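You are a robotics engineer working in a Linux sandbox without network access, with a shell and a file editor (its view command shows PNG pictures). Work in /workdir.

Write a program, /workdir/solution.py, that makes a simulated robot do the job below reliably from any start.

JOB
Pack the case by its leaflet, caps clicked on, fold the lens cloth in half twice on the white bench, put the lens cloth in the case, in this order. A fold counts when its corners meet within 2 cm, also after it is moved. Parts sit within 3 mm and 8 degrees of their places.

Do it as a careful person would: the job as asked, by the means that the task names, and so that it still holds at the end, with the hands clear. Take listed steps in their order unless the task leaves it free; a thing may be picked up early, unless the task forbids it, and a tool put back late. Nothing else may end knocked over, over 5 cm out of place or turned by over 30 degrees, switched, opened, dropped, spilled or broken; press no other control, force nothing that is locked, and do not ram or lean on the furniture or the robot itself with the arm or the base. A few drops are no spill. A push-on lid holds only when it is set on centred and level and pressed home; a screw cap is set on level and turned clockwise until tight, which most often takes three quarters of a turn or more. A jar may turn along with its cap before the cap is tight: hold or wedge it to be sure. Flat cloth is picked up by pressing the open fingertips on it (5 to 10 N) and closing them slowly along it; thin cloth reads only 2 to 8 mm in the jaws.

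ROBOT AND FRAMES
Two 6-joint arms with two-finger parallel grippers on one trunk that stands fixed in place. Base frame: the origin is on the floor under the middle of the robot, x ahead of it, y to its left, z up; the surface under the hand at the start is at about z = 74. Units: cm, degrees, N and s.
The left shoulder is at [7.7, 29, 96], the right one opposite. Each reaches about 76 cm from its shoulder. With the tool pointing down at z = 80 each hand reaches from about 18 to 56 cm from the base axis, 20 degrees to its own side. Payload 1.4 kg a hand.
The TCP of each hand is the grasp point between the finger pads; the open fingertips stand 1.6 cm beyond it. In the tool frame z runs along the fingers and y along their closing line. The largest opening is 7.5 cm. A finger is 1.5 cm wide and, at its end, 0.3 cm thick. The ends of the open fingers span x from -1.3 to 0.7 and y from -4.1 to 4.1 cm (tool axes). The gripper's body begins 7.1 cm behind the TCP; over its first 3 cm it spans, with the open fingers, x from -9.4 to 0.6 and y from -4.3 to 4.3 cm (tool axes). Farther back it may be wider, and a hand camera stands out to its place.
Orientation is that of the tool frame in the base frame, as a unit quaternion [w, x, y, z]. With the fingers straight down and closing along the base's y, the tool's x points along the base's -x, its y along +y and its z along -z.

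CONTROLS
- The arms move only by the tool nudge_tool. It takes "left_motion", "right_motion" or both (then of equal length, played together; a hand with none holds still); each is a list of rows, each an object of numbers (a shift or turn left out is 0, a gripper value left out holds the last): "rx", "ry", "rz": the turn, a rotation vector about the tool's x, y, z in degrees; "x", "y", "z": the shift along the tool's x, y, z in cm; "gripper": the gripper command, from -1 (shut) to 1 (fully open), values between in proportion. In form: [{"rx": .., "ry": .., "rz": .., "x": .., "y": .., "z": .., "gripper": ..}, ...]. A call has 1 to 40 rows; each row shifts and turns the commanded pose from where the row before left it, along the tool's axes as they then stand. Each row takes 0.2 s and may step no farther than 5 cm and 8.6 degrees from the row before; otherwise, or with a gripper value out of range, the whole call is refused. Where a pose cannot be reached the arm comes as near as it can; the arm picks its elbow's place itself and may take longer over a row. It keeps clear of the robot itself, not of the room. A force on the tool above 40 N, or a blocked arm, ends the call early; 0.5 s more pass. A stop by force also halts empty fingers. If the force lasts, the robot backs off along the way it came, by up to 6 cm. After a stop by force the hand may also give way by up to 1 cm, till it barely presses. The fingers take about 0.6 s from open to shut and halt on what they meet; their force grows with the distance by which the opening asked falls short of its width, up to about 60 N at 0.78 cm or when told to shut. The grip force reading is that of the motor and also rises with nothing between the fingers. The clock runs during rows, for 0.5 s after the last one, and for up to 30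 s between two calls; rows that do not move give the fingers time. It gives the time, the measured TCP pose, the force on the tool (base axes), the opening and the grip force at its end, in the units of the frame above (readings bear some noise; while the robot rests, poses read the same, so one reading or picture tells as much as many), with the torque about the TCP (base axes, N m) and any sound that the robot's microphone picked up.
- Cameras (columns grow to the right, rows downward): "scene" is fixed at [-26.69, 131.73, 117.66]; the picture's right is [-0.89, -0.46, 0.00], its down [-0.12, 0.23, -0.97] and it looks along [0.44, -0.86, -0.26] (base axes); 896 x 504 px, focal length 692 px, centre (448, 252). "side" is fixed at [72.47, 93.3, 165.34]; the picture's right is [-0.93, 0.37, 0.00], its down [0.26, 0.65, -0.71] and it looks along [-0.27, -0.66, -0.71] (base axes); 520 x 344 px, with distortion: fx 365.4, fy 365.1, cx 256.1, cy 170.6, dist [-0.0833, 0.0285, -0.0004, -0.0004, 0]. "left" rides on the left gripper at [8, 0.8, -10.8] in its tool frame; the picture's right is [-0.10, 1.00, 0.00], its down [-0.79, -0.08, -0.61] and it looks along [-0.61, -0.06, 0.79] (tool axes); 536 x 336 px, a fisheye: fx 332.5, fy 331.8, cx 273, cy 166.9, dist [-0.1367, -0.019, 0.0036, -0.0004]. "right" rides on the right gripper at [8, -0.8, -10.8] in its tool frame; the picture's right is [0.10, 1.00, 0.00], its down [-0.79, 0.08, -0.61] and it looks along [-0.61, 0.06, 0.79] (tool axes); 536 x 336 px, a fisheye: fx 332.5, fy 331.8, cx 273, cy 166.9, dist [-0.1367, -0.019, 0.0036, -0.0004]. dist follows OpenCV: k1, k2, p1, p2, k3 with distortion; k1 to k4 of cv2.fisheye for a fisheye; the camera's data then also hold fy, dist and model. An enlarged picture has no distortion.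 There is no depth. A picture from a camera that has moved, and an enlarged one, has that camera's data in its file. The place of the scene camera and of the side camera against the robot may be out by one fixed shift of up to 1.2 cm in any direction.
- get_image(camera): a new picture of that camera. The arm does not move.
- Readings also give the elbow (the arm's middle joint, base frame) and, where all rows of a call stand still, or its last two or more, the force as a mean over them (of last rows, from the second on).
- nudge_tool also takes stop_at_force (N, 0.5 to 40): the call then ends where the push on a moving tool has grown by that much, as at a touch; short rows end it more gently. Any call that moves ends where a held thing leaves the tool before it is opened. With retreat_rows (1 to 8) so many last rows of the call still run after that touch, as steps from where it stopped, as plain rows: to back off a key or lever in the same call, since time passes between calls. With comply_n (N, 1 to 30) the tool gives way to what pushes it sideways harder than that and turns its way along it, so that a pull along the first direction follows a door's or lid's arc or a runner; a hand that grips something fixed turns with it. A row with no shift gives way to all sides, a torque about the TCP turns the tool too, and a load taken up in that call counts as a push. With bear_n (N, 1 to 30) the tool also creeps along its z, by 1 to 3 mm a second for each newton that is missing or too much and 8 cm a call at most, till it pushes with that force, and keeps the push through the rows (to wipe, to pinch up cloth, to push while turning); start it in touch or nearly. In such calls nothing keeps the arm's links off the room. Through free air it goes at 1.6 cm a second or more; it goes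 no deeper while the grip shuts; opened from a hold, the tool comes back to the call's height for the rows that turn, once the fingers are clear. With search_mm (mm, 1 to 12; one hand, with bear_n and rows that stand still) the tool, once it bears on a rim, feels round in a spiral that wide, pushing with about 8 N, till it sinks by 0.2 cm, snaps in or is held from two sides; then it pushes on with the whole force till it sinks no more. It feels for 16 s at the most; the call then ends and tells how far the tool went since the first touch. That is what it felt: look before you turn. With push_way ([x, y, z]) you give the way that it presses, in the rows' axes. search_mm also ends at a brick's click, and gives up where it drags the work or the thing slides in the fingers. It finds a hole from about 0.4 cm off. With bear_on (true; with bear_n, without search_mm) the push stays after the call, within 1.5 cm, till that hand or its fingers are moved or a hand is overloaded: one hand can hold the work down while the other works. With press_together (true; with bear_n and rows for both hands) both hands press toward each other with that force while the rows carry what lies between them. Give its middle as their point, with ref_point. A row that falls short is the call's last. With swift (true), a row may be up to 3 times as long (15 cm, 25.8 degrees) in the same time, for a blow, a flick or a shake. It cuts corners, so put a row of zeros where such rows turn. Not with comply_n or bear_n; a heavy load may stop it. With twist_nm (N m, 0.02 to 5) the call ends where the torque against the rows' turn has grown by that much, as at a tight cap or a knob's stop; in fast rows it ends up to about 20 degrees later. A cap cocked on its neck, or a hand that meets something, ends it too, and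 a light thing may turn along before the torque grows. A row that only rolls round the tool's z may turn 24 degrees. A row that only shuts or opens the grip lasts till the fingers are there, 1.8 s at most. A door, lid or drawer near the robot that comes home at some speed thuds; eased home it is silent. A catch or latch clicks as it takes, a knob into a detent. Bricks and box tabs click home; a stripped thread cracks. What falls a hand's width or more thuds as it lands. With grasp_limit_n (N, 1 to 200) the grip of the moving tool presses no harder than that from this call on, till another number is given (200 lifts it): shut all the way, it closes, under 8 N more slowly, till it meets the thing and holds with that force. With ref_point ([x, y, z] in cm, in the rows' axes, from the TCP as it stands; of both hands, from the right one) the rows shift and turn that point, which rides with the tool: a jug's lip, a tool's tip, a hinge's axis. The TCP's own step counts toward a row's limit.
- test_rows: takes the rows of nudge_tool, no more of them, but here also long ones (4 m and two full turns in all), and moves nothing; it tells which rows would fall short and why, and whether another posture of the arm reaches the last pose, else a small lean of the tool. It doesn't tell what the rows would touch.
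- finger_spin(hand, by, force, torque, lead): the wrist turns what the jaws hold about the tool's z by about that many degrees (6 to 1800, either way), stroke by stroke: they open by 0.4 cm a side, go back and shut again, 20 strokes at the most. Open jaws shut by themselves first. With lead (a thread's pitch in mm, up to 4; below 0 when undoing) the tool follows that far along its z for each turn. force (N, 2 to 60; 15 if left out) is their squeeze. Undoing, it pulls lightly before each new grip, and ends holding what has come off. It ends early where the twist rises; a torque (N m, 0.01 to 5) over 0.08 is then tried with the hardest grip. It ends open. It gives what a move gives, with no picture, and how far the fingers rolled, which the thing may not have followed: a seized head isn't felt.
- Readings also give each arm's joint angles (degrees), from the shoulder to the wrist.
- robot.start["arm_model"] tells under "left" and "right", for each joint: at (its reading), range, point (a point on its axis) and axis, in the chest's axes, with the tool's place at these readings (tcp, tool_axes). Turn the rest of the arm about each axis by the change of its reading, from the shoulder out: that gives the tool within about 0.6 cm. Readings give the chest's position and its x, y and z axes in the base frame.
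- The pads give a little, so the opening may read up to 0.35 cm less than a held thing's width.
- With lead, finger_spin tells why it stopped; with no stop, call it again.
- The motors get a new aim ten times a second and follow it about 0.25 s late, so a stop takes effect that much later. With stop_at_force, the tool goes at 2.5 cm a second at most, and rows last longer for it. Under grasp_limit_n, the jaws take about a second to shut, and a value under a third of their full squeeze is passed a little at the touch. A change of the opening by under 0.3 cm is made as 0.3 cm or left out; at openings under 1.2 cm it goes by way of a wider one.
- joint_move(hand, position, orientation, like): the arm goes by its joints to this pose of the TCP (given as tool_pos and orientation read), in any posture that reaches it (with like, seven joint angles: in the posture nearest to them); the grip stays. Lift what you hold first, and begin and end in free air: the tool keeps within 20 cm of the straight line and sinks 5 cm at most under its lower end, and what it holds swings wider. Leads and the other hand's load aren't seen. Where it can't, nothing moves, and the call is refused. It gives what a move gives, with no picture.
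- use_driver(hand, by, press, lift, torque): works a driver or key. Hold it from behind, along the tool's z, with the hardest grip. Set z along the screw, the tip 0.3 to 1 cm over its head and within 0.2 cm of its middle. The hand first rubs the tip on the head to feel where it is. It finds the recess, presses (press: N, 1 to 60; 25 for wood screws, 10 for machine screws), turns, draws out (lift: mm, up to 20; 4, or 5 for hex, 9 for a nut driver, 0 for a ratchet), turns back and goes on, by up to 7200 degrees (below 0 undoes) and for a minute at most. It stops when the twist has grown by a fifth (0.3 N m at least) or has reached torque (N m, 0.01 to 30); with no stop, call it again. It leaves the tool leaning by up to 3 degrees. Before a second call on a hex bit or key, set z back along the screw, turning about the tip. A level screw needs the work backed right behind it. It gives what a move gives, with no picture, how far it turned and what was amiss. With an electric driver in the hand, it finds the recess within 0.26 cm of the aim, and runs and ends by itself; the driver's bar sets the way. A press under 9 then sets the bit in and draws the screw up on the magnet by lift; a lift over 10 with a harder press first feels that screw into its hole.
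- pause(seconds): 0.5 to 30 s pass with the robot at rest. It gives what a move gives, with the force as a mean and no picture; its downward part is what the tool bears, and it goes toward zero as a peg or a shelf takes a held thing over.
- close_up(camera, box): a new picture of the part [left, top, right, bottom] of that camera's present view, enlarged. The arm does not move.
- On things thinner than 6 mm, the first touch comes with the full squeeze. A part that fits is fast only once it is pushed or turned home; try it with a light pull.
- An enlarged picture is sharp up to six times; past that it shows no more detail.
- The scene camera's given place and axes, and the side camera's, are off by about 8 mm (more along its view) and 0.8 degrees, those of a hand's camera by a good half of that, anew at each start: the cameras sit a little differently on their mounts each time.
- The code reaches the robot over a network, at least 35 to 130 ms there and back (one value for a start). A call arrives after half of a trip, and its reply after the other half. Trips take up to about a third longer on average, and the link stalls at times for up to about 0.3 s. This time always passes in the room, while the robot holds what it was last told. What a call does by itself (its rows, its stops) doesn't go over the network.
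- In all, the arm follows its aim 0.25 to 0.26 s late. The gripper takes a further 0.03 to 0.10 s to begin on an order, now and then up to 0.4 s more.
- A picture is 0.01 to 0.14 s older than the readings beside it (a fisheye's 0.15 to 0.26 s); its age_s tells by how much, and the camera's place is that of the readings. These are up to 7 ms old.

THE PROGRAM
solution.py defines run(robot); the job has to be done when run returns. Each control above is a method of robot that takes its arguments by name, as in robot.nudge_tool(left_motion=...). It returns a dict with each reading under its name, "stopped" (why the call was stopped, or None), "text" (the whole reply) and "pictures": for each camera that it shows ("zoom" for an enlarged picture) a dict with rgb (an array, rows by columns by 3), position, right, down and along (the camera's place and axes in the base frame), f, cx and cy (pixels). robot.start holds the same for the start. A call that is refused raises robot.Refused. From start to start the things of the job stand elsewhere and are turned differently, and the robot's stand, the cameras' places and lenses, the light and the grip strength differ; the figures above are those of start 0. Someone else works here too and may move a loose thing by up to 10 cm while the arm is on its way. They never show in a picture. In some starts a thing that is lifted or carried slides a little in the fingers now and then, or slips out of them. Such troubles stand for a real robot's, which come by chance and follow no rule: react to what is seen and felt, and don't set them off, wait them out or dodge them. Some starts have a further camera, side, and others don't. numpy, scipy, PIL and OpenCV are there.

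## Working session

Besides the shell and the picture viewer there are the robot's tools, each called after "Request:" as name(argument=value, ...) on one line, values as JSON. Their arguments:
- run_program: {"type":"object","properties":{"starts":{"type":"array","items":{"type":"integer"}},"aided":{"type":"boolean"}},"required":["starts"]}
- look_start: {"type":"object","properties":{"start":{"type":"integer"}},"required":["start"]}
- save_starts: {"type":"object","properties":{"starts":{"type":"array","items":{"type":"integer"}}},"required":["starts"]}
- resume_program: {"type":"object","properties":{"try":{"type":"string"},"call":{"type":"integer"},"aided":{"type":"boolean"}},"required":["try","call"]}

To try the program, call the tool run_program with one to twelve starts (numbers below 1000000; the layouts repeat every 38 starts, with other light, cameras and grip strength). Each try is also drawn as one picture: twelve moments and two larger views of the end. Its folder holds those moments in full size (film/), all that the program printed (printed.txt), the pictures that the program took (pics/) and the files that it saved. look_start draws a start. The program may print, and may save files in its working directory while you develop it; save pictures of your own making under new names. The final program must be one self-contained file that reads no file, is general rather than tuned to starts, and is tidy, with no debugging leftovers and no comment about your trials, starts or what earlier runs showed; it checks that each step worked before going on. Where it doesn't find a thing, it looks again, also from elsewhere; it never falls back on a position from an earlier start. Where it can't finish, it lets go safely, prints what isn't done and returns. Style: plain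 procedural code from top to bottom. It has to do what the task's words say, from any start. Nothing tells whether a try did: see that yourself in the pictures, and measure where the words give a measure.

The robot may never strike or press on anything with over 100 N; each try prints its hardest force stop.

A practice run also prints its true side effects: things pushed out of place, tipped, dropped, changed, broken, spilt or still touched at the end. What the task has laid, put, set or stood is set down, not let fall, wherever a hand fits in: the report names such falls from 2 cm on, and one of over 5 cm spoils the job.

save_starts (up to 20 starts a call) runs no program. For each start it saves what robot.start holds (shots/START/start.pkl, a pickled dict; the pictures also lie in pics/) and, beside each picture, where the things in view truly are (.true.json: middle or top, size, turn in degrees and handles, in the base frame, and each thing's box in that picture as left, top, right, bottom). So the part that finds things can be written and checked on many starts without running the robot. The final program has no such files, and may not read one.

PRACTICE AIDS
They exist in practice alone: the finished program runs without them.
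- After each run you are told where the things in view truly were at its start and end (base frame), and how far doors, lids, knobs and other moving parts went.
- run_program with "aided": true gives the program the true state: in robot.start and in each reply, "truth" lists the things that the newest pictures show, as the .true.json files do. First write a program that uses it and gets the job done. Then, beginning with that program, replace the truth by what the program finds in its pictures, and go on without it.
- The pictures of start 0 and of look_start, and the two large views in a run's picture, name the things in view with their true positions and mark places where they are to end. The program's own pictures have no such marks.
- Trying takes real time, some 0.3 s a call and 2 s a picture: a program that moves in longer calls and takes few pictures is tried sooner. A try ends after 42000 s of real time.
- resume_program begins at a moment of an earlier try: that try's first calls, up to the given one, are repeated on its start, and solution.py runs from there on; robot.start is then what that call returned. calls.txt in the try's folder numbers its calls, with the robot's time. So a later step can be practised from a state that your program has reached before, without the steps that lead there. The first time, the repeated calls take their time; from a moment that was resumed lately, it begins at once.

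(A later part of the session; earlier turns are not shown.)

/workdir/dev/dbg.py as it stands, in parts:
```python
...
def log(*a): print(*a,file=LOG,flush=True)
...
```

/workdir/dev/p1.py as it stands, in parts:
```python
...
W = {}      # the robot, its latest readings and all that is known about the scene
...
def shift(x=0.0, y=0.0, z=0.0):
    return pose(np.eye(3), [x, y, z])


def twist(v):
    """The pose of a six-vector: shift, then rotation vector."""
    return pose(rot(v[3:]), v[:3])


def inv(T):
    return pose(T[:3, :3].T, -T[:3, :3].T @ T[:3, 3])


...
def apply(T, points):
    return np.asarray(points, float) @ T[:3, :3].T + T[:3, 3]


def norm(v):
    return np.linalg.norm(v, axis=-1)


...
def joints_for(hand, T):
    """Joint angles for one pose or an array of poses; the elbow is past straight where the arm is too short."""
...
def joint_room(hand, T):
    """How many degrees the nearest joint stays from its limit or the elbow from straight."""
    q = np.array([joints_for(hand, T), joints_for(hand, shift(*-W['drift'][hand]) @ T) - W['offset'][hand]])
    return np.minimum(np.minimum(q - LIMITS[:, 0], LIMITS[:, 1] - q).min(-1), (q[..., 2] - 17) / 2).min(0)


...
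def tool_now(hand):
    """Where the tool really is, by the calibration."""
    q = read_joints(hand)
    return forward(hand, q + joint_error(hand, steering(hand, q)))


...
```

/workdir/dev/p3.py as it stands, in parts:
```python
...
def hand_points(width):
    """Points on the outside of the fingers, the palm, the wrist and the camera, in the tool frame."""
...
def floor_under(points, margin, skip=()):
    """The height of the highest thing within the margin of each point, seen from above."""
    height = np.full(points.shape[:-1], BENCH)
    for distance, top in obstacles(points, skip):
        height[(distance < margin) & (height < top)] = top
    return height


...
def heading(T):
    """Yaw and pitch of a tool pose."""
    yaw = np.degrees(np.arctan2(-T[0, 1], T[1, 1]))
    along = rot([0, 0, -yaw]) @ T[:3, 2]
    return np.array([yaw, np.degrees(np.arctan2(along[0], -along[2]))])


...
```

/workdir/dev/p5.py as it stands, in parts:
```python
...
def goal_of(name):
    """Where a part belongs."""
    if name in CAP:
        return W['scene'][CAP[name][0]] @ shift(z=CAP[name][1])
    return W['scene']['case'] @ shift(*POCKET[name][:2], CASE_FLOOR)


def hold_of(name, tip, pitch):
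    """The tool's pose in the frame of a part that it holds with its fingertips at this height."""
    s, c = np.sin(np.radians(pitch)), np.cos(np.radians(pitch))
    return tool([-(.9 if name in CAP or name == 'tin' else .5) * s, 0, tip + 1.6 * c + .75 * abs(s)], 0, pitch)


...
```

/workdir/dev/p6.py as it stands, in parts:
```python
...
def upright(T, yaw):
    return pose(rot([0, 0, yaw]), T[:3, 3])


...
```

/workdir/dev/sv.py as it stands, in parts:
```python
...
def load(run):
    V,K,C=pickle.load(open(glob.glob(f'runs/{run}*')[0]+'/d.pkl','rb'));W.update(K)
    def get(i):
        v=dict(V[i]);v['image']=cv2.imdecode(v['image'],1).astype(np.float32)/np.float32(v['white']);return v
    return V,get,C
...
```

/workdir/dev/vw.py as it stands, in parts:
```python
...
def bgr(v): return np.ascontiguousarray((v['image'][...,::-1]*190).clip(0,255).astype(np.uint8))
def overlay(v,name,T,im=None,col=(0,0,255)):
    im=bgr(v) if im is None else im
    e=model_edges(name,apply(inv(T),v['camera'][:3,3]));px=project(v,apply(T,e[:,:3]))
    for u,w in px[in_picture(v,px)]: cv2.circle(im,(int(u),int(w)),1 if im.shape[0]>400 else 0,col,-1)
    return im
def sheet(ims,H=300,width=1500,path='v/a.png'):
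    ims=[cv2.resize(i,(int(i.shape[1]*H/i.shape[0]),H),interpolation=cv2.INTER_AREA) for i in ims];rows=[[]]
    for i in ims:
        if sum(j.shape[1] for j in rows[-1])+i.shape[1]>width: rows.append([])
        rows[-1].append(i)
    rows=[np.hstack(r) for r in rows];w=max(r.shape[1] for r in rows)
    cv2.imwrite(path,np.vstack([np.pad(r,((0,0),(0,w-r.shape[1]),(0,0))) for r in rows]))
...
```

```bash
cd /workdir/runs; for d in 078_*; do echo "== $d"; grep -E "SLIDE|DROP|MOVED|   ! " $d/log.txt | grep -v "heard: snap" | cut -c1-135 | head -12; done
```

```text
== 078_start38
   SLIDE 88 tin [-0.19 -0.44  0.2 ] tilt 0 0 z 77.8 t 7.3 travel insert
   MOVED 112 blower [ 42.1 -26.4  78.6] [ 41.8 -26.4  79.5] 1 glide pick
   MOVED 115 blower [ 41.8 -26.4  79.5] [57.8 -8.3 81.9] 1 travel insert
   MOVED 118 blower [57.8 -8.3 81.9] [57.7 -8.3 81.1] 1 glide insert
   MOVED 124 blower [57.7 -8.2 81. ] [57.9 -8.2 79.1] 1 glide insert
   SLIDE 143 brush [ 0.43  0.09 -0.27] tilt 2 24 z 98.5 t 10.1 travel park
   ! 144 None heard: thud, thud
   DROP 144 brush [ 24.3 -45.6  98.5] [ 31.5 -70.7   2.7] 90 run <module>
   MOVED 145 brush [ 31.5 -70.7   2.7] [ 34.2 -72.7   1.1] 89 travel pick
   SLIDE 184 swab tube [ 0.21  0.44 -0.18] tilt 0 0 z 80.4 t 6.8 travel insert
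   SLIDE 233 swab tube [ 0.15 -0.06 -0.29] tilt 1 10 z 78.9 t 42.7 glide insert
   SLIDE 303 swab tube [0.15 0.01 0.  ] tilt 12 68 z 98.0 t 103.3 travel park
== 078_start39
   SLIDE 50 loupe [ 0.13  0.42 -0.21] tilt 0 1 z 78.9 t 4.6 travel insert
   SLIDE 81 tin [ 0.4  -0.17 -0.11] tilt 1 1 z 78.8 t 6.2 travel insert
   DROP 117 tin [51.8  3.  76.9] [51.8  3.  76.1] 0 let_go pack
   MOVED 131 blower [ 56.3 -32.5  78.6] [ 56.  -32.5  79.3] 1 glide pick
   MOVED 134 blower [ 56.  -32.5  79.3] [57.7 -3.4 81.1] 1 travel insert
   MOVED 147 blower [57.6 -3.4 81.1] [57.1 -3.7 80.9] 0 settle insert
   MOVED 155 blower [57.3 -3.6 81.3] [57.8 -3.3 80.5] 2 glide insert
   MOVED 156 blower [57.8 -3.3 80.5] [57.  -3.7 81.2] 4 glide insert
   MOVED 170 blower [57.2 -3.6 81.4] [57.3 -3.6 80.5] 3 glide insert
   MOVED 171 blower [57.3 -3.6 80.5] [60.1 -1.9 79. ] 48 let_go pack
   SLIDE 189 brush [-0.37  0.58 -0.37] tilt 1 6 z 79.8 t 5.2 travel insert
   DROP 211 brush [58.2  3.3 78.7] [58.   3.1 78.3] 0 let_go pack
== 078_start40
   SLIDE 47 loupe [ 0.67 -0.1  -0.11] tilt 1 0 z 78.7 t 6.7 travel insert
   SLIDE 77 tin [0.44 0.44 0.02] tilt 1 1 z 78.3 t 6.5 travel insert
   SLIDE 210 swab tube [-0.2  -0.32 -0.18] tilt 1 0 z 80.6 t 6.8 travel insert
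   SLIDE 232 swab tube [0.22 0.01 0.21] tilt 1 1 z 79.5 t 22.2 glide insert
   SLIDE 279 tin [-0.28  0.09 -0.37] tilt 0 0 z 76.1 t 2.1 settle insert
   SLIDE 293 tin [ 0.1   0.09 -0.78] tilt 0 0 z 76.1 t 12.9 glide insert
   SLIDE 293 tin cap [ 0.01 -0.06 -0.11] tilt 2 17 z 77.9 t 18.3 glide insert
   SLIDE 302 tin [-0.41 -0.15 -0.11] tilt 0 0 z 76.1 t 22.5 click_on pack
   SLIDE 302 tin cap [-0.34 -0.07 -0.14] tilt 17 17 z 77.8 t 27.9 click_on pack
   SLIDE 303 tin [-0.3  -0.05 -0.34] tilt 0 0 z 76.1 t 23.9 click_on pack
   SLIDE 303 tin cap [-0.28 -0.05 -0.35] tilt 17 17 z 77.8 t 29.3 click_on pack
   SLIDE 305 tin [1.27 0.34 0.78] tilt 0 0 z 76.1 t 26.7 click_on pack
== 078_start42
   SLIDE 54 loupe [-0.29 -0.23 -0.12] tilt 0 1 z 78.8 t 4.6 travel insert
   SLIDE 63 loupe [ 0.17 -0.15  0.21] tilt 2 0 z 77.7 t 11.2 glide insert
   SLIDE 94 tin [ 0.22 -0.81 -0.09] tilt 0 2 z 78.5 t 7.4 travel insert
   MOVED 130 blower [ 34.  -43.2  78.6] [ 34.1 -43.2  79.8] 0 glide pick
   MOVED 133 blower [ 34.1 -43.2  79.8] [ 52.9 -13.5  82. ] 2 travel insert
   MOVED 136 blower [ 52.9 -13.5  82. ] [ 52.7 -13.2  81.7] 1 settle insert
   MOVED 137 blower [ 52.7 -13.2  81.7] [ 52.5 -13.2  81.1] 1 glide insert
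   MOVED 142 blower [ 52.6 -13.1  81.3] [ 52.8 -13.   79.5] 2 glide insert
   SLIDE 162 brush [ 0.44 -0.2  -0.06] tilt 0 1 z 80.7 t 5.7 travel insert
   SLIDE 198 cleaner [ 0.24  0.29 -0.  ] tilt 1 1 z 80.6 t 6.9 travel insert
   DROP 218 cleaner [ 59.1 -13.1  79.1] [ 59.2 -13.1  78.6] 0 let_go pack
   SLIDE 238 swab tube [ 0.16  0.34 -0.18] tilt 1 1 z 80.3 t 6.1 travel insert
== 078_start44
   SLIDE 52 loupe [-0.3   0.19 -0.23] tilt 1 1 z 78.9 t 6.1 travel insert
   MOVED 150 blower [ 49.9 -42.1  78.6] [ 49.8 -42.1  79.7] 0 glide pick
   MOVED 153 blower [ 49.8 -42.1  79.7] [62.8 -8.7 82.1] 1 travel insert
   MOVED 157 blower [62.8 -8.5 82.1] [62.5 -8.6 81.3] 1 settle insert
   MOVED 164 blower [62.6 -8.3 80.8] [62.9 -8.1 79.3] 1 glide insert
   SLIDE 183 brush [ 0.22  0.57 -0.29] tilt 0 3 z 81.0 t 5.3 travel insert
   SLIDE 340 cleaner [ 0.31  0.27 -0.04] tilt 4 5 z 80.0 t 98.1 glide insert
   SLIDE 353 cleaner [ 0.1  -0.07 -0.08] tilt 6 68 z 98.9 t 113.8 travel park
   ! 354 None heard: thud
   DROP 354 cleaner [ 23.8 -45.3  98.9] [ 34.5 -52.9   1.7] 90 run <module>
   SLIDE 375 swab tube [-0.61 -0.07 -0.23] tilt 0 2 z 79.3 t 8.8 travel insert
   SLIDE 378 swab tube [ 0.76 -0.02  0.11] tilt 2 7 z 79.2 t 10.4 settle insert
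== 078_start48
   SLIDE 50 loupe [ 0.24 -0.26 -0.04] tilt 0 1 z 78.3 t 5.8 travel insert
   SLIDE 53 loupe [-0.11  0.28  0.  ] tilt 1 1 z 77.8 t 6.9 settle insert
   SLIDE 88 tin [ 0.12 -0.32  0.3 ] tilt 1 2 z 78.1 t 10.1 settle insert
   SLIDE 89 tin [ 0.04  0.49 -0.42] tilt 2 3 z 77.3 t 10.9 settle insert
   SLIDE 101 tin [-0.22 -0.21 -0.22] tilt 7 0 z 76.1 t 20.2 glide insert
   MOVED 118 blower [ 47.3 -28.1  78.6] [ 47.  -28.1  79.6] 1 glide pick
   MOVED 121 blower [ 47.  -28.1  79.6] [62.3 -4.3 80.9] 5 travel insert
   MOVED 126 blower [62.3 -4.  81.2] [62.2 -4.  80.6] 5 settle insert
   MOVED 133 blower [62.4 -4.  80.8] [62.9 -3.5 80.4] 4 glide insert
   MOVED 134 blower [62.9 -3.5 80.4] [62.4 -3.9 80.5] 6 glide insert
   MOVED 143 blower [62.5 -4.  80.9] [63.  -3.4 80.4] 13 glide insert
   MOVED 144 blower [63.  -3.4 80.4] [62.4 -3.6 80.6] 14 glide insert
== 078_start49
   SLIDE 49 loupe [ 0.99 -0.29 -0.26] tilt 0 2 z 78.7 t 6.6 travel insert
   SLIDE 85 tin [ 0.33  0.3  -0.1 ] tilt 0 2 z 78.0 t 5.3 travel insert
   MOVED 130 blower [ 30.  -39.6  78.6] [ 30.1 -39.6  79.8] 0 glide pick
   MOVED 133 blower [ 30.1 -39.6  79.8] [ 52.9 -18.5  81.7] 1 travel insert
   MOVED 136 blower [ 52.9 -18.5  81.7] [ 52.7 -18.3  81.2] 1 settle insert
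   MOVED 141 blower [ 52.6 -18.2  81. ] [ 52.8 -18.2  79.3] 1 glide insert
   SLIDE 162 brush [0.17 0.22 0.21] tilt 0 1 z 80.4 t 6.3 travel insert
   SLIDE 230 swab tube [ 0.56  0.28 -0.04] tilt 0 1 z 80.1 t 7.6 travel insert
   SLIDE 276 tin [ 0.44 -0.16 -0.01] tilt 0 0 z 76.1 t 1.4 settle insert
   SLIDE 277 tin [-0.22 -0.01 -0.36] tilt 0 0 z 76.1 t 2.3 settle insert
   SLIDE 282 tin [-0.2   0.01 -1.14] tilt 0 0 z 76.1 t 6.2 glide insert
   SLIDE 290 tin [0.35 0.03 0.22] tilt 0 0 z 76.1 t 15.4 click_on pack
== 078_start52
   DROP 57 loupe [56.9 -8.6 77.7] [56.8 -8.1 77.4] 15 let_go pack
   MOVED 58 loupe [56.8 -8.1 77.4] [56.7 -7.7 77. ] 23 glide let_go
   SLIDE 72 tin [ 0.13 -0.12 -0.29] tilt 1 1 z 78.4 t 8.8 travel insert
   SLIDE 134 tin [-0.63 -0.06 -0.42] tilt 1 1 z 78.2 t 53.9 settle insert
   SLIDE 135 tin [-0.35 -0.05 -0.23] tilt 1 2 z 78.2 t 54.7 settle insert
   SLIDE 136 tin [0.95 0.06 0.63] tilt 2 1 z 78.6 t 55.5 settle insert
   SLIDE 137 tin [1.29 0.26 0.91] tilt 1 1 z 78.1 t 56.3 settle insert
   SLIDE 138 tin [-1.4  -0.11 -1.  ] tilt 1 1 z 76.9 t 57.1 settle insert
   SLIDE 139 tin [ 0.3  -0.03  0.13] tilt 1 1 z 77.1 t 57.9 settle insert
   SLIDE 140 tin [-1.22 -0.29 -0.8 ] tilt 1 2 z 77.8 t 58.7 settle insert
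   SLIDE 141 tin [0.77 0.22 0.62] tilt 2 2 z 78.1 t 59.5 settle insert
   SLIDE 146 tin [1.08 0.12 0.75] tilt 1 4 z 77.2 t 62.4 settle insert
== 078_start55
   SLIDE 47 loupe [-0.13 -0.42 -0.03] tilt 1 8 z 78.3 t 6.5 travel insert
   SLIDE 55 loupe [-0.06  0.27  0.05] tilt 8 0 z 78.8 t 10.6 settle insert
   DROP 64 loupe [41.7 -8.2 77.3] [41.8 -8.1 76.3] 0 let_go pack
   SLIDE 82 tin [ 0.08 -0.46  0.09] tilt 0 2 z 78.9 t 7.8 travel insert
   SLIDE 90 tin [-0.12 -0.05 -0.15] tilt 2 9 z 76.4 t 12.8 glide insert
   DROP 91 tin [41.7 -2.  76.4] [41.8 -1.9 76.1] 0 let_go pack
   MOVED 105 blower [ 26.5 -35.7  78.6] [ 26.5 -35.7  80. ] 1 glide pick
   MOVED 108 blower [ 26.5 -35.7  80. ] [48.1 -8.2 82.2] 1 travel insert
   MOVED 112 blower [47.9 -8.2 81.9] [47.8 -8.3 81.2] 0 glide insert
   MOVED 121 blower [47.7 -8.1 81.3] [47.9 -8.2 79.1] 1 glide insert
   SLIDE 167 cleaner [ 0.02  0.4  -0.18] tilt 0 1 z 81.2 t 6.4 travel insert
   SLIDE 208 swab tube [0.15 0.13 0.09] tilt 0 7 z 80.8 t 7.1 travel insert
== 078_start57
   SLIDE 106 tin [-0.33  0.04 -0.12] tilt 2 13 z 77.1 t 31.0 glide insert
   MOVED 138 blower [ 31.6 -43.4  78.6] [ 31.5 -43.3  79.7] 0 glide pick
   MOVED 141 blower [ 31.5 -43.3  79.7] [ 47.6 -13.2  81.7] 1 travel insert
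   MOVED 144 blower [ 47.6 -13.2  81.7] [ 47.7 -13.2  81.2] 1 glide insert
   MOVED 147 blower [ 47.7 -13.2  81.2] [ 47.9 -13.1  79.1] 1 glide insert
   SLIDE 284 tin [-0.37  0.1  -0.52] tilt 13 13 z 76.6 t 1.4 settle insert
   SLIDE 286 tin [ 0.22 -0.06 -0.26] tilt 13 13 z 76.6 t 3.1 glide insert
   SLIDE 298 tin [-0.22  0.09 -0.2 ] tilt 13 13 z 76.6 t 12.4 settle insert
   SLIDE 299 tin [-0.16 -0.04 -0.65] tilt 13 0 z 76.1 t 14.1 glide insert
   SLIDE 307 tin [ 0.29 -0.01  0.2 ] tilt 0 0 z 76.1 t 22.9 click_on pack
   SLIDE 307 tin cap [ 0.28 -0.01  0.21] tilt 0 0 z 77.5 t 28.4 click_on pack
   SLIDE 351 swab tube [0.49 0.11 0.23] tilt 0 1 z 78.0 t 9.2 click_on pack
== 078_start64
   SLIDE 47 loupe [ 0.02 -0.94 -0.25] tilt 1 9 z 78.2 t 5.8 travel insert
   SLIDE 50 loupe [-0.03  0.1   0.2 ] tilt 9 1 z 79.1 t 7.2 settle insert
   DROP 58 loupe [ 41.8 -23.4  77.6] [ 41.8 -22.9  77.4] 17 let_go pack
   MOVED 59 loupe [ 41.8 -22.9  77.4] [ 41.9 -22.7  77. ] 25 glide let_go
   SLIDE 74 tin [ 0.17 -0.89  0.41] tilt 0 0 z 77.7 t 7.1 travel insert
   MOVED 98 blower [ 27.4 -25.4  78.6] [ 27.2 -25.4  79.8] 0 glide pick
   MOVED 101 blower [ 27.2 -25.4  79.8] [ 47.6 -23.   81.8] 1 travel insert
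   MOVED 104 blower [ 47.6 -23.   81.8] [ 47.3 -23.1  81.2] 1 settle insert
   MOVED 109 blower [ 47.5 -23.1  81.2] [ 47.9 -23.1  79.3] 1 glide insert
   SLIDE 150 cleaner [0.16 0.51 0.07] tilt 0 1 z 80.4 t 6.4 travel insert
   SLIDE 176 swab tube [ 0.3  -0.97  0.18] tilt 1 1 z 80.2 t 9.3 travel insert
   SLIDE 202 tin cap [-0.22 -0.77  0.05] tilt 1 4 z 79.5 t 6.0 travel insert
== 078_start69
   SLIDE 43 loupe [ 0.32 -0.18  0.16] tilt 0 0 z 78.7 t 6.1 travel insert
   SLIDE 127 tin [ 0.03 -0.42 -0.31] tilt 1 1 z 78.4 t 8.1 travel insert
   MOVED 148 blower [ 46.4 -44.9  78.6] [ 45.9 -44.8  79.5] 1 glide pick
   MOVED 151 blower [ 45.9 -44.8  79.5] [ 62.4 -23.5  81.5] 1 travel insert
   MOVED 157 blower [ 62.7 -23.3  81.5] [ 62.4 -23.3  80.9] 1 settle insert
   MOVED 167 blower [ 62.6 -23.3  80.9] [ 63.  -23.3  81.4] 2 settle insert
   MOVED 172 blower [ 62.7 -23.3  81. ] [ 63.  -23.4  80.3] 2 glide insert
   MOVED 173 blower [ 63.  -23.4  80.3] [ 61.8 -22.9  79.5] 18 let_go pack
   MOVED 214 blower [ 61.9 -22.9  79.4] [ 63.  -23.1  79.1] 0 glide insert
   SLIDE 306 cleaner [ 0.04 -0.31  0.07] tilt 2 4 z 80.3 t 36.5 glide insert
   DROP 421 cleaner [ 68.9 -23.2  79.1] [ 69.2 -23.1  78.6] 0 let_go pack
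   SLIDE 439 swab tube [0.41 0.35 0.23] tilt 1 1 z 80.7 t 6.3 travel insert
```

```bash
cd /workdir/runs; grep -n "PLAN blower" -A34 078_start48/log.txt | cut -c1-120 | cut -d- -f2- ; grep "PLAN loupe" -A26 078_start64/log.txt | cut -c1-120
```

```text
40:105 153.4 PLAN blower right pitch 41.0 z 4.7 0.0 50.0 
   fit v39 blower 0.95 470 [-0.07 -0.08 -0.14 -0.   -0.   -0.  ] pick
   settle True 4 [-0.24 -0.11 -0.02  0.32 -0.9   0.31]
   fit v41 blower 0.88 446 [-0.02  0.09 -0.01  0.   -0.    0.  ] pick
   settle True 0 [ 0.07  0.08  0.08  0.17 -0.76  0.01]
   MOVED 118 blower [ 47.3 -28.1  78.6] [ 47.  -28.1  79.6] 1 glide pick
   fit v43 blower 0.79 322 [ 0.3   0.03 -0.1  -0.36  6.37 -0.  ] pick
   MOVED 121 blower [ 47.  -28.1  79.6] [62.3 -4.3 80.9] 5 travel insert
   fit v45 blower 0.79 328 [-0.    0.01 -0.   -0.   -0.49  0.  ] see_held
   fit v45 case 0.80 247 [-0.05 -0.31  0.05  0.46 -0.42  0.27] see_held
   held-goal [-0.13 -0.24  1.69] tilt [0.59 0.09] [-0.42 -0.46] insert
   rise 1.69 w 3.91 6.1
   MOVED 126 blower [62.3 -4.  81.2] [62.2 -4.  80.6] 5 settle insert
   settle True 6 [-0.03  0.04  0.15 -0.94 -0.73  0.66]
   fit v47 blower 0.78 328 [ 0.    0.01  0.01 -0.07 -0.14  0.  ] see_held
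   fit v47 case 0.82 258 [ 0.02 -0.57  0.1   0.49 -0.36  0.09] see_held
   held-goal [-0.07  0.24  1.6 ] tilt [ 0.57 -1.01] [-0.36 -0.49] insert
   rise 1.6 w 3.91 6.6
   settle True 1 [-0.02 -0.06  0.08 -0.01  0.36 -0.82]
   MOVED 133 blower [62.4 -4.  80.8] [62.9 -3.5 80.4] 4 glide insert
   rise 1.13 w 3.93 6.0
   MOVED 134 blower [62.9 -3.5 80.4] [62.4 -3.9 80.5] 6 glide insert
   fit v49 blower 0.80 309 [ 0.01  0.   -0.01  0.09  0.82  0.  ] see_held
   fit v49 case 0.86 241 [ 0.07 -0.63  0.23  0.34 -0.47  0.07] see_held
   held-goal [-0.18  0.07  1.32] tilt [0.87 0.62] [-0.47 -0.33] insert
   rise 1.32 w 3.91 6.6
   settle True 4 [ 0.01 -0.06  0.12  0.66 -0.54  0.27]
   fit v51 blower 0.74 292 [ 0.01  0.01 -0.01  0.04  0.42 -0.  ] see_held
   fit v51 blower 0.76 294 [-0.11  0.01 -0.01  0.02  3.29 -0.  ] see_held
   fit v51 case 0.85 269 [ 0.07 -0.49  0.17  0.48 -0.53  0.12] see_held
   held-goal [-0.01 -0.07  1.7 ] tilt [0.84 0.95] [-0.53 -0.48] insert
   rise 1.7 w 3.91 6.2
   settle True 0 [ 0.01  0.07 -0.06  0.95 -0.84  0.27]
   MOVED 143 blower [62.5 -4.  80.9] [63.  -3.4 80.4] 13 glide insert
   rise 1.08 w 3.91 6.6
34 62.1 PLAN loupe right pitch 10.0 z 3.8 -30.0 50.0 
   fit v15 loupe 0.94 547 [ 0.01 -0.    0.02 -0.    0.    0.  ] pick
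   settle True 0 [ 0.05 -0.11  0.09 -0.22 -0.38 -0.21]
   fit v17 loupe 0.96 570 [-0.08  0.11 -0.09 -0.    0.    0.  ] pick
   settle True 0 [-0.01 -0.02  0.1  -0.26 -0.47  0.04]
   fit v19 loupe 0.78 345 [ 0.34  0.06  0.64  0.84 -8.84  0.01] pick
   SLIDE 47 loupe [ 0.02 -0.94 -0.25] tilt 1 9 z 78.2 t 5.8 travel insert
   fit v21 loupe 0.59 222 [-0.01 -0.01  0.02  0.04  0.08 -0.  ] see_held
   fit v21 loupe 0.88 344 [ 0.02  0.04 -0.84  0.05 14.54 -0.03] see_held
   fit v21 case 0.84 240 [-0.08  0.03  0.18  0.19 -0.03  0.07] see_held
   held-goal [-0.24 -0.14  1.14] tilt [ 9.98 11.02] [-0.03 -0.19] insert
   rise 1.14 w 3.5 16.8
   SLIDE 50 loupe [-0.03  0.1   0.2 ] tilt 9 1 z 79.1 t 7.2 settle insert
   settle True 4 [ 0.01  0.03  0.09  0.99 -1.47 -1.36]
   fit v23 loupe 0.84 353 [ 0.03  0.    0.   -0.09 -0.31 -0.  ] see_held
   fit v23 case 0.77 289 [-0.11 -0.18  0.15  0.43 -0.04 -0.17] see_held
   held-goal [0.01 0.18 1.7 ] tilt [1.2  0.81] [-0.04 -0.43] insert
   rise 1.7 w 3.5 17.3
   settle True 1 [-0.   -0.01 -0.07  0.71 -1.32 -0.19]
   rise 0.51 w 3.48 16.2
   DROP 58 loupe [ 41.8 -23.4  77.6] [ 41.8 -22.9  77.4] 17 let_go pack
   MOVED 59 loupe [ 41.8 -22.9  77.4] [ 41.9 -22.7  77. ] 25 glide let_go
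61 109.3 PLAN tin right pitch 0.0 z 3.2 -40.0 50.0 
   fit v27 tin 0.89 490 [-0.09  0.03 -0.01  0.    0.    0.  ] pick
   settle True 0 [-0.2   0.14 -0.05 -0.09  0.31  0.35]
   fit v29 tin 0.95 517 [ 0.02  0.11  0.1  -0.    0.    0.  ] pick
   settle True 1 [-0.02 -0.01 -0.05  0.18  0.33  0.82]
```

```bash
cd /workdir/dev; python3 - <<'EOF'
from vw import *
VS,C=load('078_start48');ims=[]
print([VS[i]['image'].shape for i in (44,46,48)])
for i in (46,):
    ims+=[bgr(VS[i]),overlay(VS[i],'blower',VS[i]['scene']['blower'])]
VS,C=load('078_start64')
for i in (20,):
    ims+=[bgr(VS[i]),overlay(VS[i],'loupe',VS[i]['scene']['loupe'])]
sheet(ims,370)
import json,glob
for s in range(0,38,3):
    j=json.load(open(glob.glob(f'shots/{s}/pics/*scene.json')[0]));print(s,np.round(j['position']),len(glob.glob(f'shots/{s}/pics/*side.json')),end='; ')
EOF
grep -B12 -m1 "no free way" ../runs/078_start38/log.txt | cut -c1-120;grep -B8 -m1 "no free way" ../runs/078_start40/log.txt | cut -c1-120; grep -A12 "PLAN brush" ../runs/078_start40/log.txt | head -14| cut -c1-120
```

```text
[(536, 536, 3), (536, 536, 3), (536, 536, 3)]
0 [-27. 132. 118.] 1; 3 [ -8. 104. 117.] 1; 6 [ -9.  97. 112.] 1; 9 [   3. -105.  112.] 1; 12 [  -0. -101.  109.] 1; 15 [ -9.  99. 112.] 1; 18 [ 12. 107. 107.] 1; 21 [   9. -108.  130.] 1; 24 [ 32. 120. 125.] 1; 27 [  -1. -129.  135.] 1; 30 [   7. -118.  113.] 1; 33 [   3. -107.  126.] 1; 36 [ -9. -97. 127.] 1;    rise 1.72 w 3.92 7.5
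   settle True 1 [ 0.04  0.02 -0.1  -0.53 -0.47  1.18]
   MOVED 124 blower [57.7 -8.2 81. ] [57.9 -8.2 79.1] 1 glide insert
   rise -0.15 w 3.92 7.9
128 171.6 PLAN brush right pitch 28.0 z 5.0 40.0 30.0 
   fit v51 brush 0.97 394 [-0.04 -0.08  0.02  0.    0.   -0.  ] pick
   settle True 1 [-0.13 -0.04 -0.16 -0.14 -0.1   0.2 ]
   fit v53 brush 0.95 396 [-0.05 -0.12  0.    0.    0.   -0.  ] pick
   settle True 1 [ 0.03 -0.06 -0.07 -0.14  0.4   0.02]
   fit v55 brush 0.90 204 [ 0.13  0.03  0.42 -0.08 -2.28  0.  ] pick
^^^^^^^^^^^^^^^^^^^^^^^^^^^^^^^^
  File "solution.py", line 681, in travel
    raise Trouble('there is no free way for the %s hand' % hand)
   fit v35 case 0.78 223 [ 0.11 -0.22  0.05  0.48 -0.18 -0.16] see_held
   held-goal [0.05 0.11 1.79] tilt [-0.22 -0.36] [-0.18 -0.48] insert
   rise 1.79 w 4.44 15.9
   settle True 5 [-0.07 -0.   -0.15 -0.3   0.44 -2.89]
   rise 0.05 w 4.44 16.3
96 138.6 PLAN blower right pitch 10.0 z 4.7 -10.0 30.0 
^^^^^^^^^^^^^^^^^^^^^^^^^^^^^^^^
  File "solution.py", line 681, in travel
    raise Trouble('there is no free way for the %s hand' % hand)
99 148.9 PLAN brush right pitch 10.0 z 4.9 10.0 40.0 
   fit v39 brush 0.48 179 [-0.11  0.12  0.06  0.   -0.   -0.  ] pick
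   settle True 0 [-0.17 -0.18 -0.05  0.23 -0.37  0.15]
   fit v41 brush 0.09 36 [ 0.08 -0.16  0.03  0.    0.   -0.  ] pick
109 161.4 PLAN brush right pitch 10.0 z 4.9 10.0 40.0 
   fit v44 brush 0.51 189 [-0.17  0.2   0.09  0.   -0.   -0.  ] pick
   settle True 2 [-0.19 -0.15 -0.25  0.11 -0.26  0.15]
   fit v46 brush 0.11 42 [ 0.06 -0.16  0.03  0.   -0.   -0.  ] pick
121 172.8 PLAN brush right pitch 10.0 z 4.9 10.0 40.0 
   fit v49 brush 0.48 177 [-0.14  0.18  0.05  0.   -0.   -0.  ] pick
   settle True 1 [ 0.04  0.2   0.08  0.49 -0.58  0.06]
   fit v51 brush 0.08 29 [ 0.04  0.    0.03  0.    0.   -0.  ] pick
132 184.4 PLAN brush right pitch 10.0 z 4.9 10.0 40.0 
   fit v54 brush 0.47 174 [-0.    0.2   0.07  0.    0.   -0.  ] pick
```

View /workdir/v/a.png

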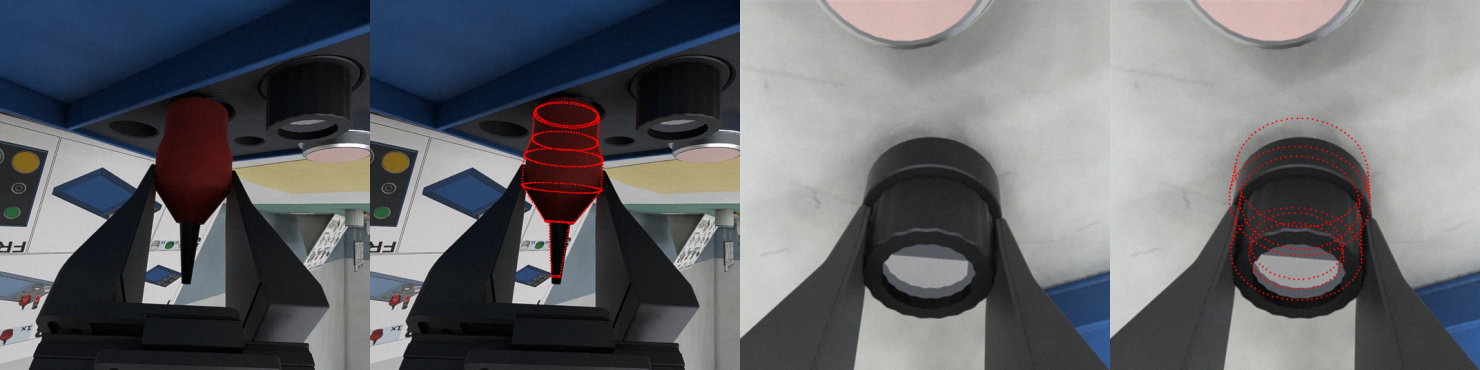

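```bash
cd /workdir/dev; python3 - <<'EOF'
from vw import *
VS,C=load('078_start40');ims=[]
for i in (41,42):
    ims+=[overlay(VS[i],'brush',VS[i]['scene']['brush'])]
sheet(ims,330)
for r in('078_start40','078_start48'):
  VS,C=load(r)
  print([tuple(v['white'].round().astype(int).tolist()) for v in VS if v['dist'] is not None and v['hand']=='right'][:30])
EOF
grep -E "^  File" ../runs/078_start40/log.txt | head -4;grep -E "^  File" ../runs/078_start38/log.txt | head -4
```

```text
[(170, 170, 156), (168, 167, 154), (194, 194, 178), (177, 177, 163), (201, 199, 183), (171, 171, 157), (174, 170, 155), (166, 166, 153), (171, 171, 156), (164, 163, 150), (182, 181, 166), (180, 179, 165), (186, 185, 171), (179, 179, 165), (179, 177, 162), (156, 156, 141), (178, 178, 161), (175, 174, 161), (178, 177, 163), (184, 183, 169), (170, 169, 155), (117, 128, 116), (155, 154, 141), (161, 160, 147), (122, 134, 121), (178, 177, 163), (154, 154, 141), (78, 81, 78), (148, 150, 143), (155, 155, 142)]
[(136, 139, 128), (149, 152, 139), (148, 151, 139), (145, 148, 136), (143, 146, 134), (138, 141, 129), (155, 159, 146), (149, 152, 140), (133, 136, 125), (133, 135, 124), (142, 145, 133), (146, 149, 138), (144, 147, 135), (153, 156, 144), (128, 130, 118), (145, 148, 134), (125, 127, 114), (146, 150, 138), (158, 161, 149), (140, 143, 132), (165, 168, 154), (147, 150, 137), (159, 162, 148), (169, 172, 158), (158, 160, 148), (150, 153, 141), (169, 172, 158), (166, 169, 156), (164, 166, 153), (167, 170, 156)]
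  File "solution.py", line 681, in travel
  File "solution.py", line 681, in travel
  File "solution.py", line 1150, in insert
```

View /workdir/v/a.png

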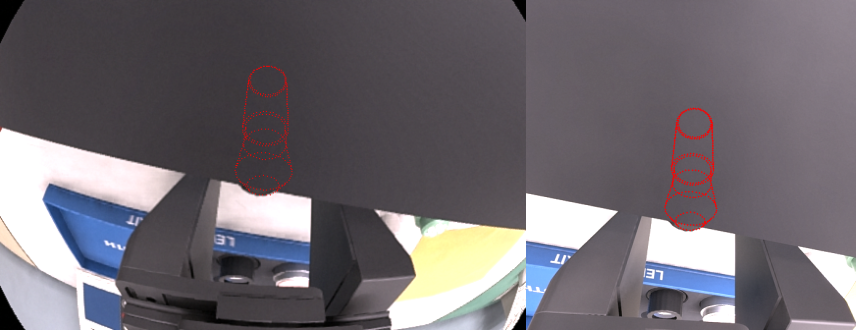

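```bash
cd /workdir/dev; python3 - <<'EOF'
from vw import *
VS,C=load('078_start38');v=VS[55];W['scene']=dict(v['scene']);W['active']='right'
n=v['n'];W['reply']=[c for c in C[:n] if c][-1];A=tool_now('right');grip=inv(A)@W['scene']['brush']@twist([.13,.03,.42,0,-2.3,0])
B=shift(z=2.54)@upright(goal_of('brush'),30)@inv(grip);print(joint_room('right',A),joint_room('right',B),joints_for('right',A),joints_for('right',B),heading(B),W['offset'],W['drift'])
print(joint_room('right',upright(goal_of('brush'),30)@hold_of('brush',3.2,28)))
VS,C=load('078_start40');v=VS[37];W['scene']=dict(v['scene']);hold=hold_of('blower',3.0,10);T=upright(W['scene']['blower'],-10)@hold
print(joint_room('right',T),joints_for('right',T),joints_for('right',T@shift(z=-7.4)),joint_room('right',T@shift(z=-7.4)))
cloud=apply(T@shift(z=-7.4),hand_points(6.5));print((floor_under(cloud,1.2)+1.2-cloud[:,2]).max())
EOF
```

```text
20.166555887851313 -2.3292909086841362 [38.25 57.62 64.28 30.65 89.22 -1.65] [27.86 68.23 37.1  48.58 89.2  -1.98] [29.99 26.1 ] {'left': array([-0.45, -0.02,  0.78,  1.65, -0.48,  1.84]), 'right': array([-0.56,  0.29,  0.6 , -2.71, -0.95,  0.66])} {'left': array([ 0.5 , -0.34, -0.09]), 'right': array([-1.  , -0.66,  0.22])}
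10.127571163046529
25.114970409449825 [ -9.48   3.5  149.89  16.62  90.09   0.51] [ -9.45 -12.86 143.28  39.59  90.1    0.54] 31.723730117250994
46.93284061184805
```

```bash
cd /workdir/runs; grep "PLAN cleaner cap" -A44 078_start49/log.txt | grep -v "fit v.* case\|fit v.* cleaner 0" | cut -c1-120; for d in 078_*; do python3 - $d <<'EOF'
import re,sys,numpy as np
for l in open(sys.argv[1]+'/log.txt'):
    m=re.match(r'   MOVED (\d+) (.*?) \[(.*?)\] \[(.*?)\] (.*)',l)
    if m:
        a,b=(np.array(m[i].split(),float) for i in(3,4))
        if np.linalg.norm(a-b)>1.5 and abs(a[2]-b[2])<.15 or m[2]=='case': print(sys.argv[1],l.strip())
EOF
done
```

```text
341 392.9 PLAN cleaner cap right pitch 20.0 z 3.1 40.0 10.0 
   fit v131 cleaner cap 0.95 232 [-0.13  0.19 -0.03  0.   -0.   -0.  ] pick
   settle True 0 [-0.22 -0.05 -0.19  0.2   0.15  0.28]
   fit v133 cleaner cap 0.91 249 [ 0.08 -0.01 -0.03  0.   -0.   -0.  ] pick
   settle True 3 [ 0.01  0.05 -0.08  0.38 -0.27  0.04]
   fit v135 cleaner cap 0.91 187 [ 0.24  0.09  0.01  0.82 -4.34  0.  ] pick
   SLIDE 356 cleaner cap [-0.48  0.39  0.11] tilt 0 1 z 84.0 t 7.0 travel insert
   fit v137 cleaner cap 0.93 178 [ 0.06 -0.01  0.08  0.03 -0.8  -0.  ] see_held
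   held-goal [-1.81 -0.15  1.87] tilt [1.78 0.71] [ 0.7  -0.09] insert
   rise 1.87 w 2.81 14.0
   settle False 8 [-0.02  0.18 -0.53  0.44  1.68 -1.81]
   fit v139 cleaner cap 0.95 172 [ 0.03  0.02  0.05 -0.03 -0.73 -0.  ] see_held
   held-goal [0.04 0.07 1.8 ] tilt [-2.41  0.29] [0.21 0.03] insert
   rise 1.8 w 2.81 13.9
   settle False 3 [ 0.54 -0.08  1.16 -0.06  1.1  -0.58]
   SLIDE 372 cleaner cap [-0.55 -0.01 -0.36] tilt 2 58 z 82.6 t 19.4 glide insert
   MOVED 373 cleaner [ 59.2 -18.1  78.6] [ 59.9 -18.   78.8] 12 settle insert
   SLIDE 374 cleaner cap [0.28 0.18 0.32] tilt 63 66 z 83.7 t 21.6 settle insert
   SLIDE 378 cleaner cap [-0.09 -0.24 -0.35] tilt 67 78 z 83.6 t 25.1 settle insert
   settle False 8 [ 0.13  0.21 -0.13  0.08  1.7  -2.31]
   SLIDE 381 cleaner cap [ 0.09 -0.46 -1.03] tilt 79 135 z 80.5 t 28.7 glide insert
   fit v141 cleaner cap 0.65 80 [ 0.02 -0.    0.02  0.02  0.42  0.  ] see_held
   fit v141 cleaner cap 0.75 93 [-0.05  0.02 -0.24 -0.04 10.83  0.  ] see_held
   held-goal [-2.85 -0.56 -3.71] tilt [6.37 1.43] [-0.2 -0.1] click_on
   SLIDE 391 cleaner cap [-0.26  0.01 -0.59] tilt 133 134 z 77.6 t 40.9 click_on pack
   SLIDE 393 cleaner cap [0.54 0.07 1.24] tilt 134 135 z 77.7 t 43.9 click_on pack
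   fit v143 cleaner cap 0.65 45 [ 0.01  0.    0.01 -0.01  0.13 -0.  ] see_held
   fit v143 cleaner cap 0.61 40 [ 0.02 -0.01  0.01  0.02  0.63 -0.  ] see_held
   held-goal [-3.25 -1.3  -5.95] tilt [7.15 2.32] [-0.16 -0.01] click_on
   DROP 396 cleaner cap [ 56.4 -19.2  77.7] [ 56.6 -19.2  77.8] 144 let_go pack
   MOVED 397 blower [ 52.6 -18.1  79.2] [ 52.3 -18.4  79.3] 11 glide let_go
   MOVED 397 cleaner cap [ 56.6 -19.2  77.8] [ 56.2 -19.5  77.2] 180 glide let_go
PACK [('blower', [-0.7, -0.2], 0.2, 11), ('cleaner', [1.3, 0.2], 0.4, 23), ('cleaner cap', [-3.0, -1.3], -4.8, 180)]
078_start44 MOVED 534 swab cap [39.9 -7.7 74.7] [41.7 -3.  74.7] 0 travel pick
078_start69 MOVED 516 swab cap [ 46.6 -23.   74.7] [ 46.1 -15.2  74.7] 0 travel pick
```

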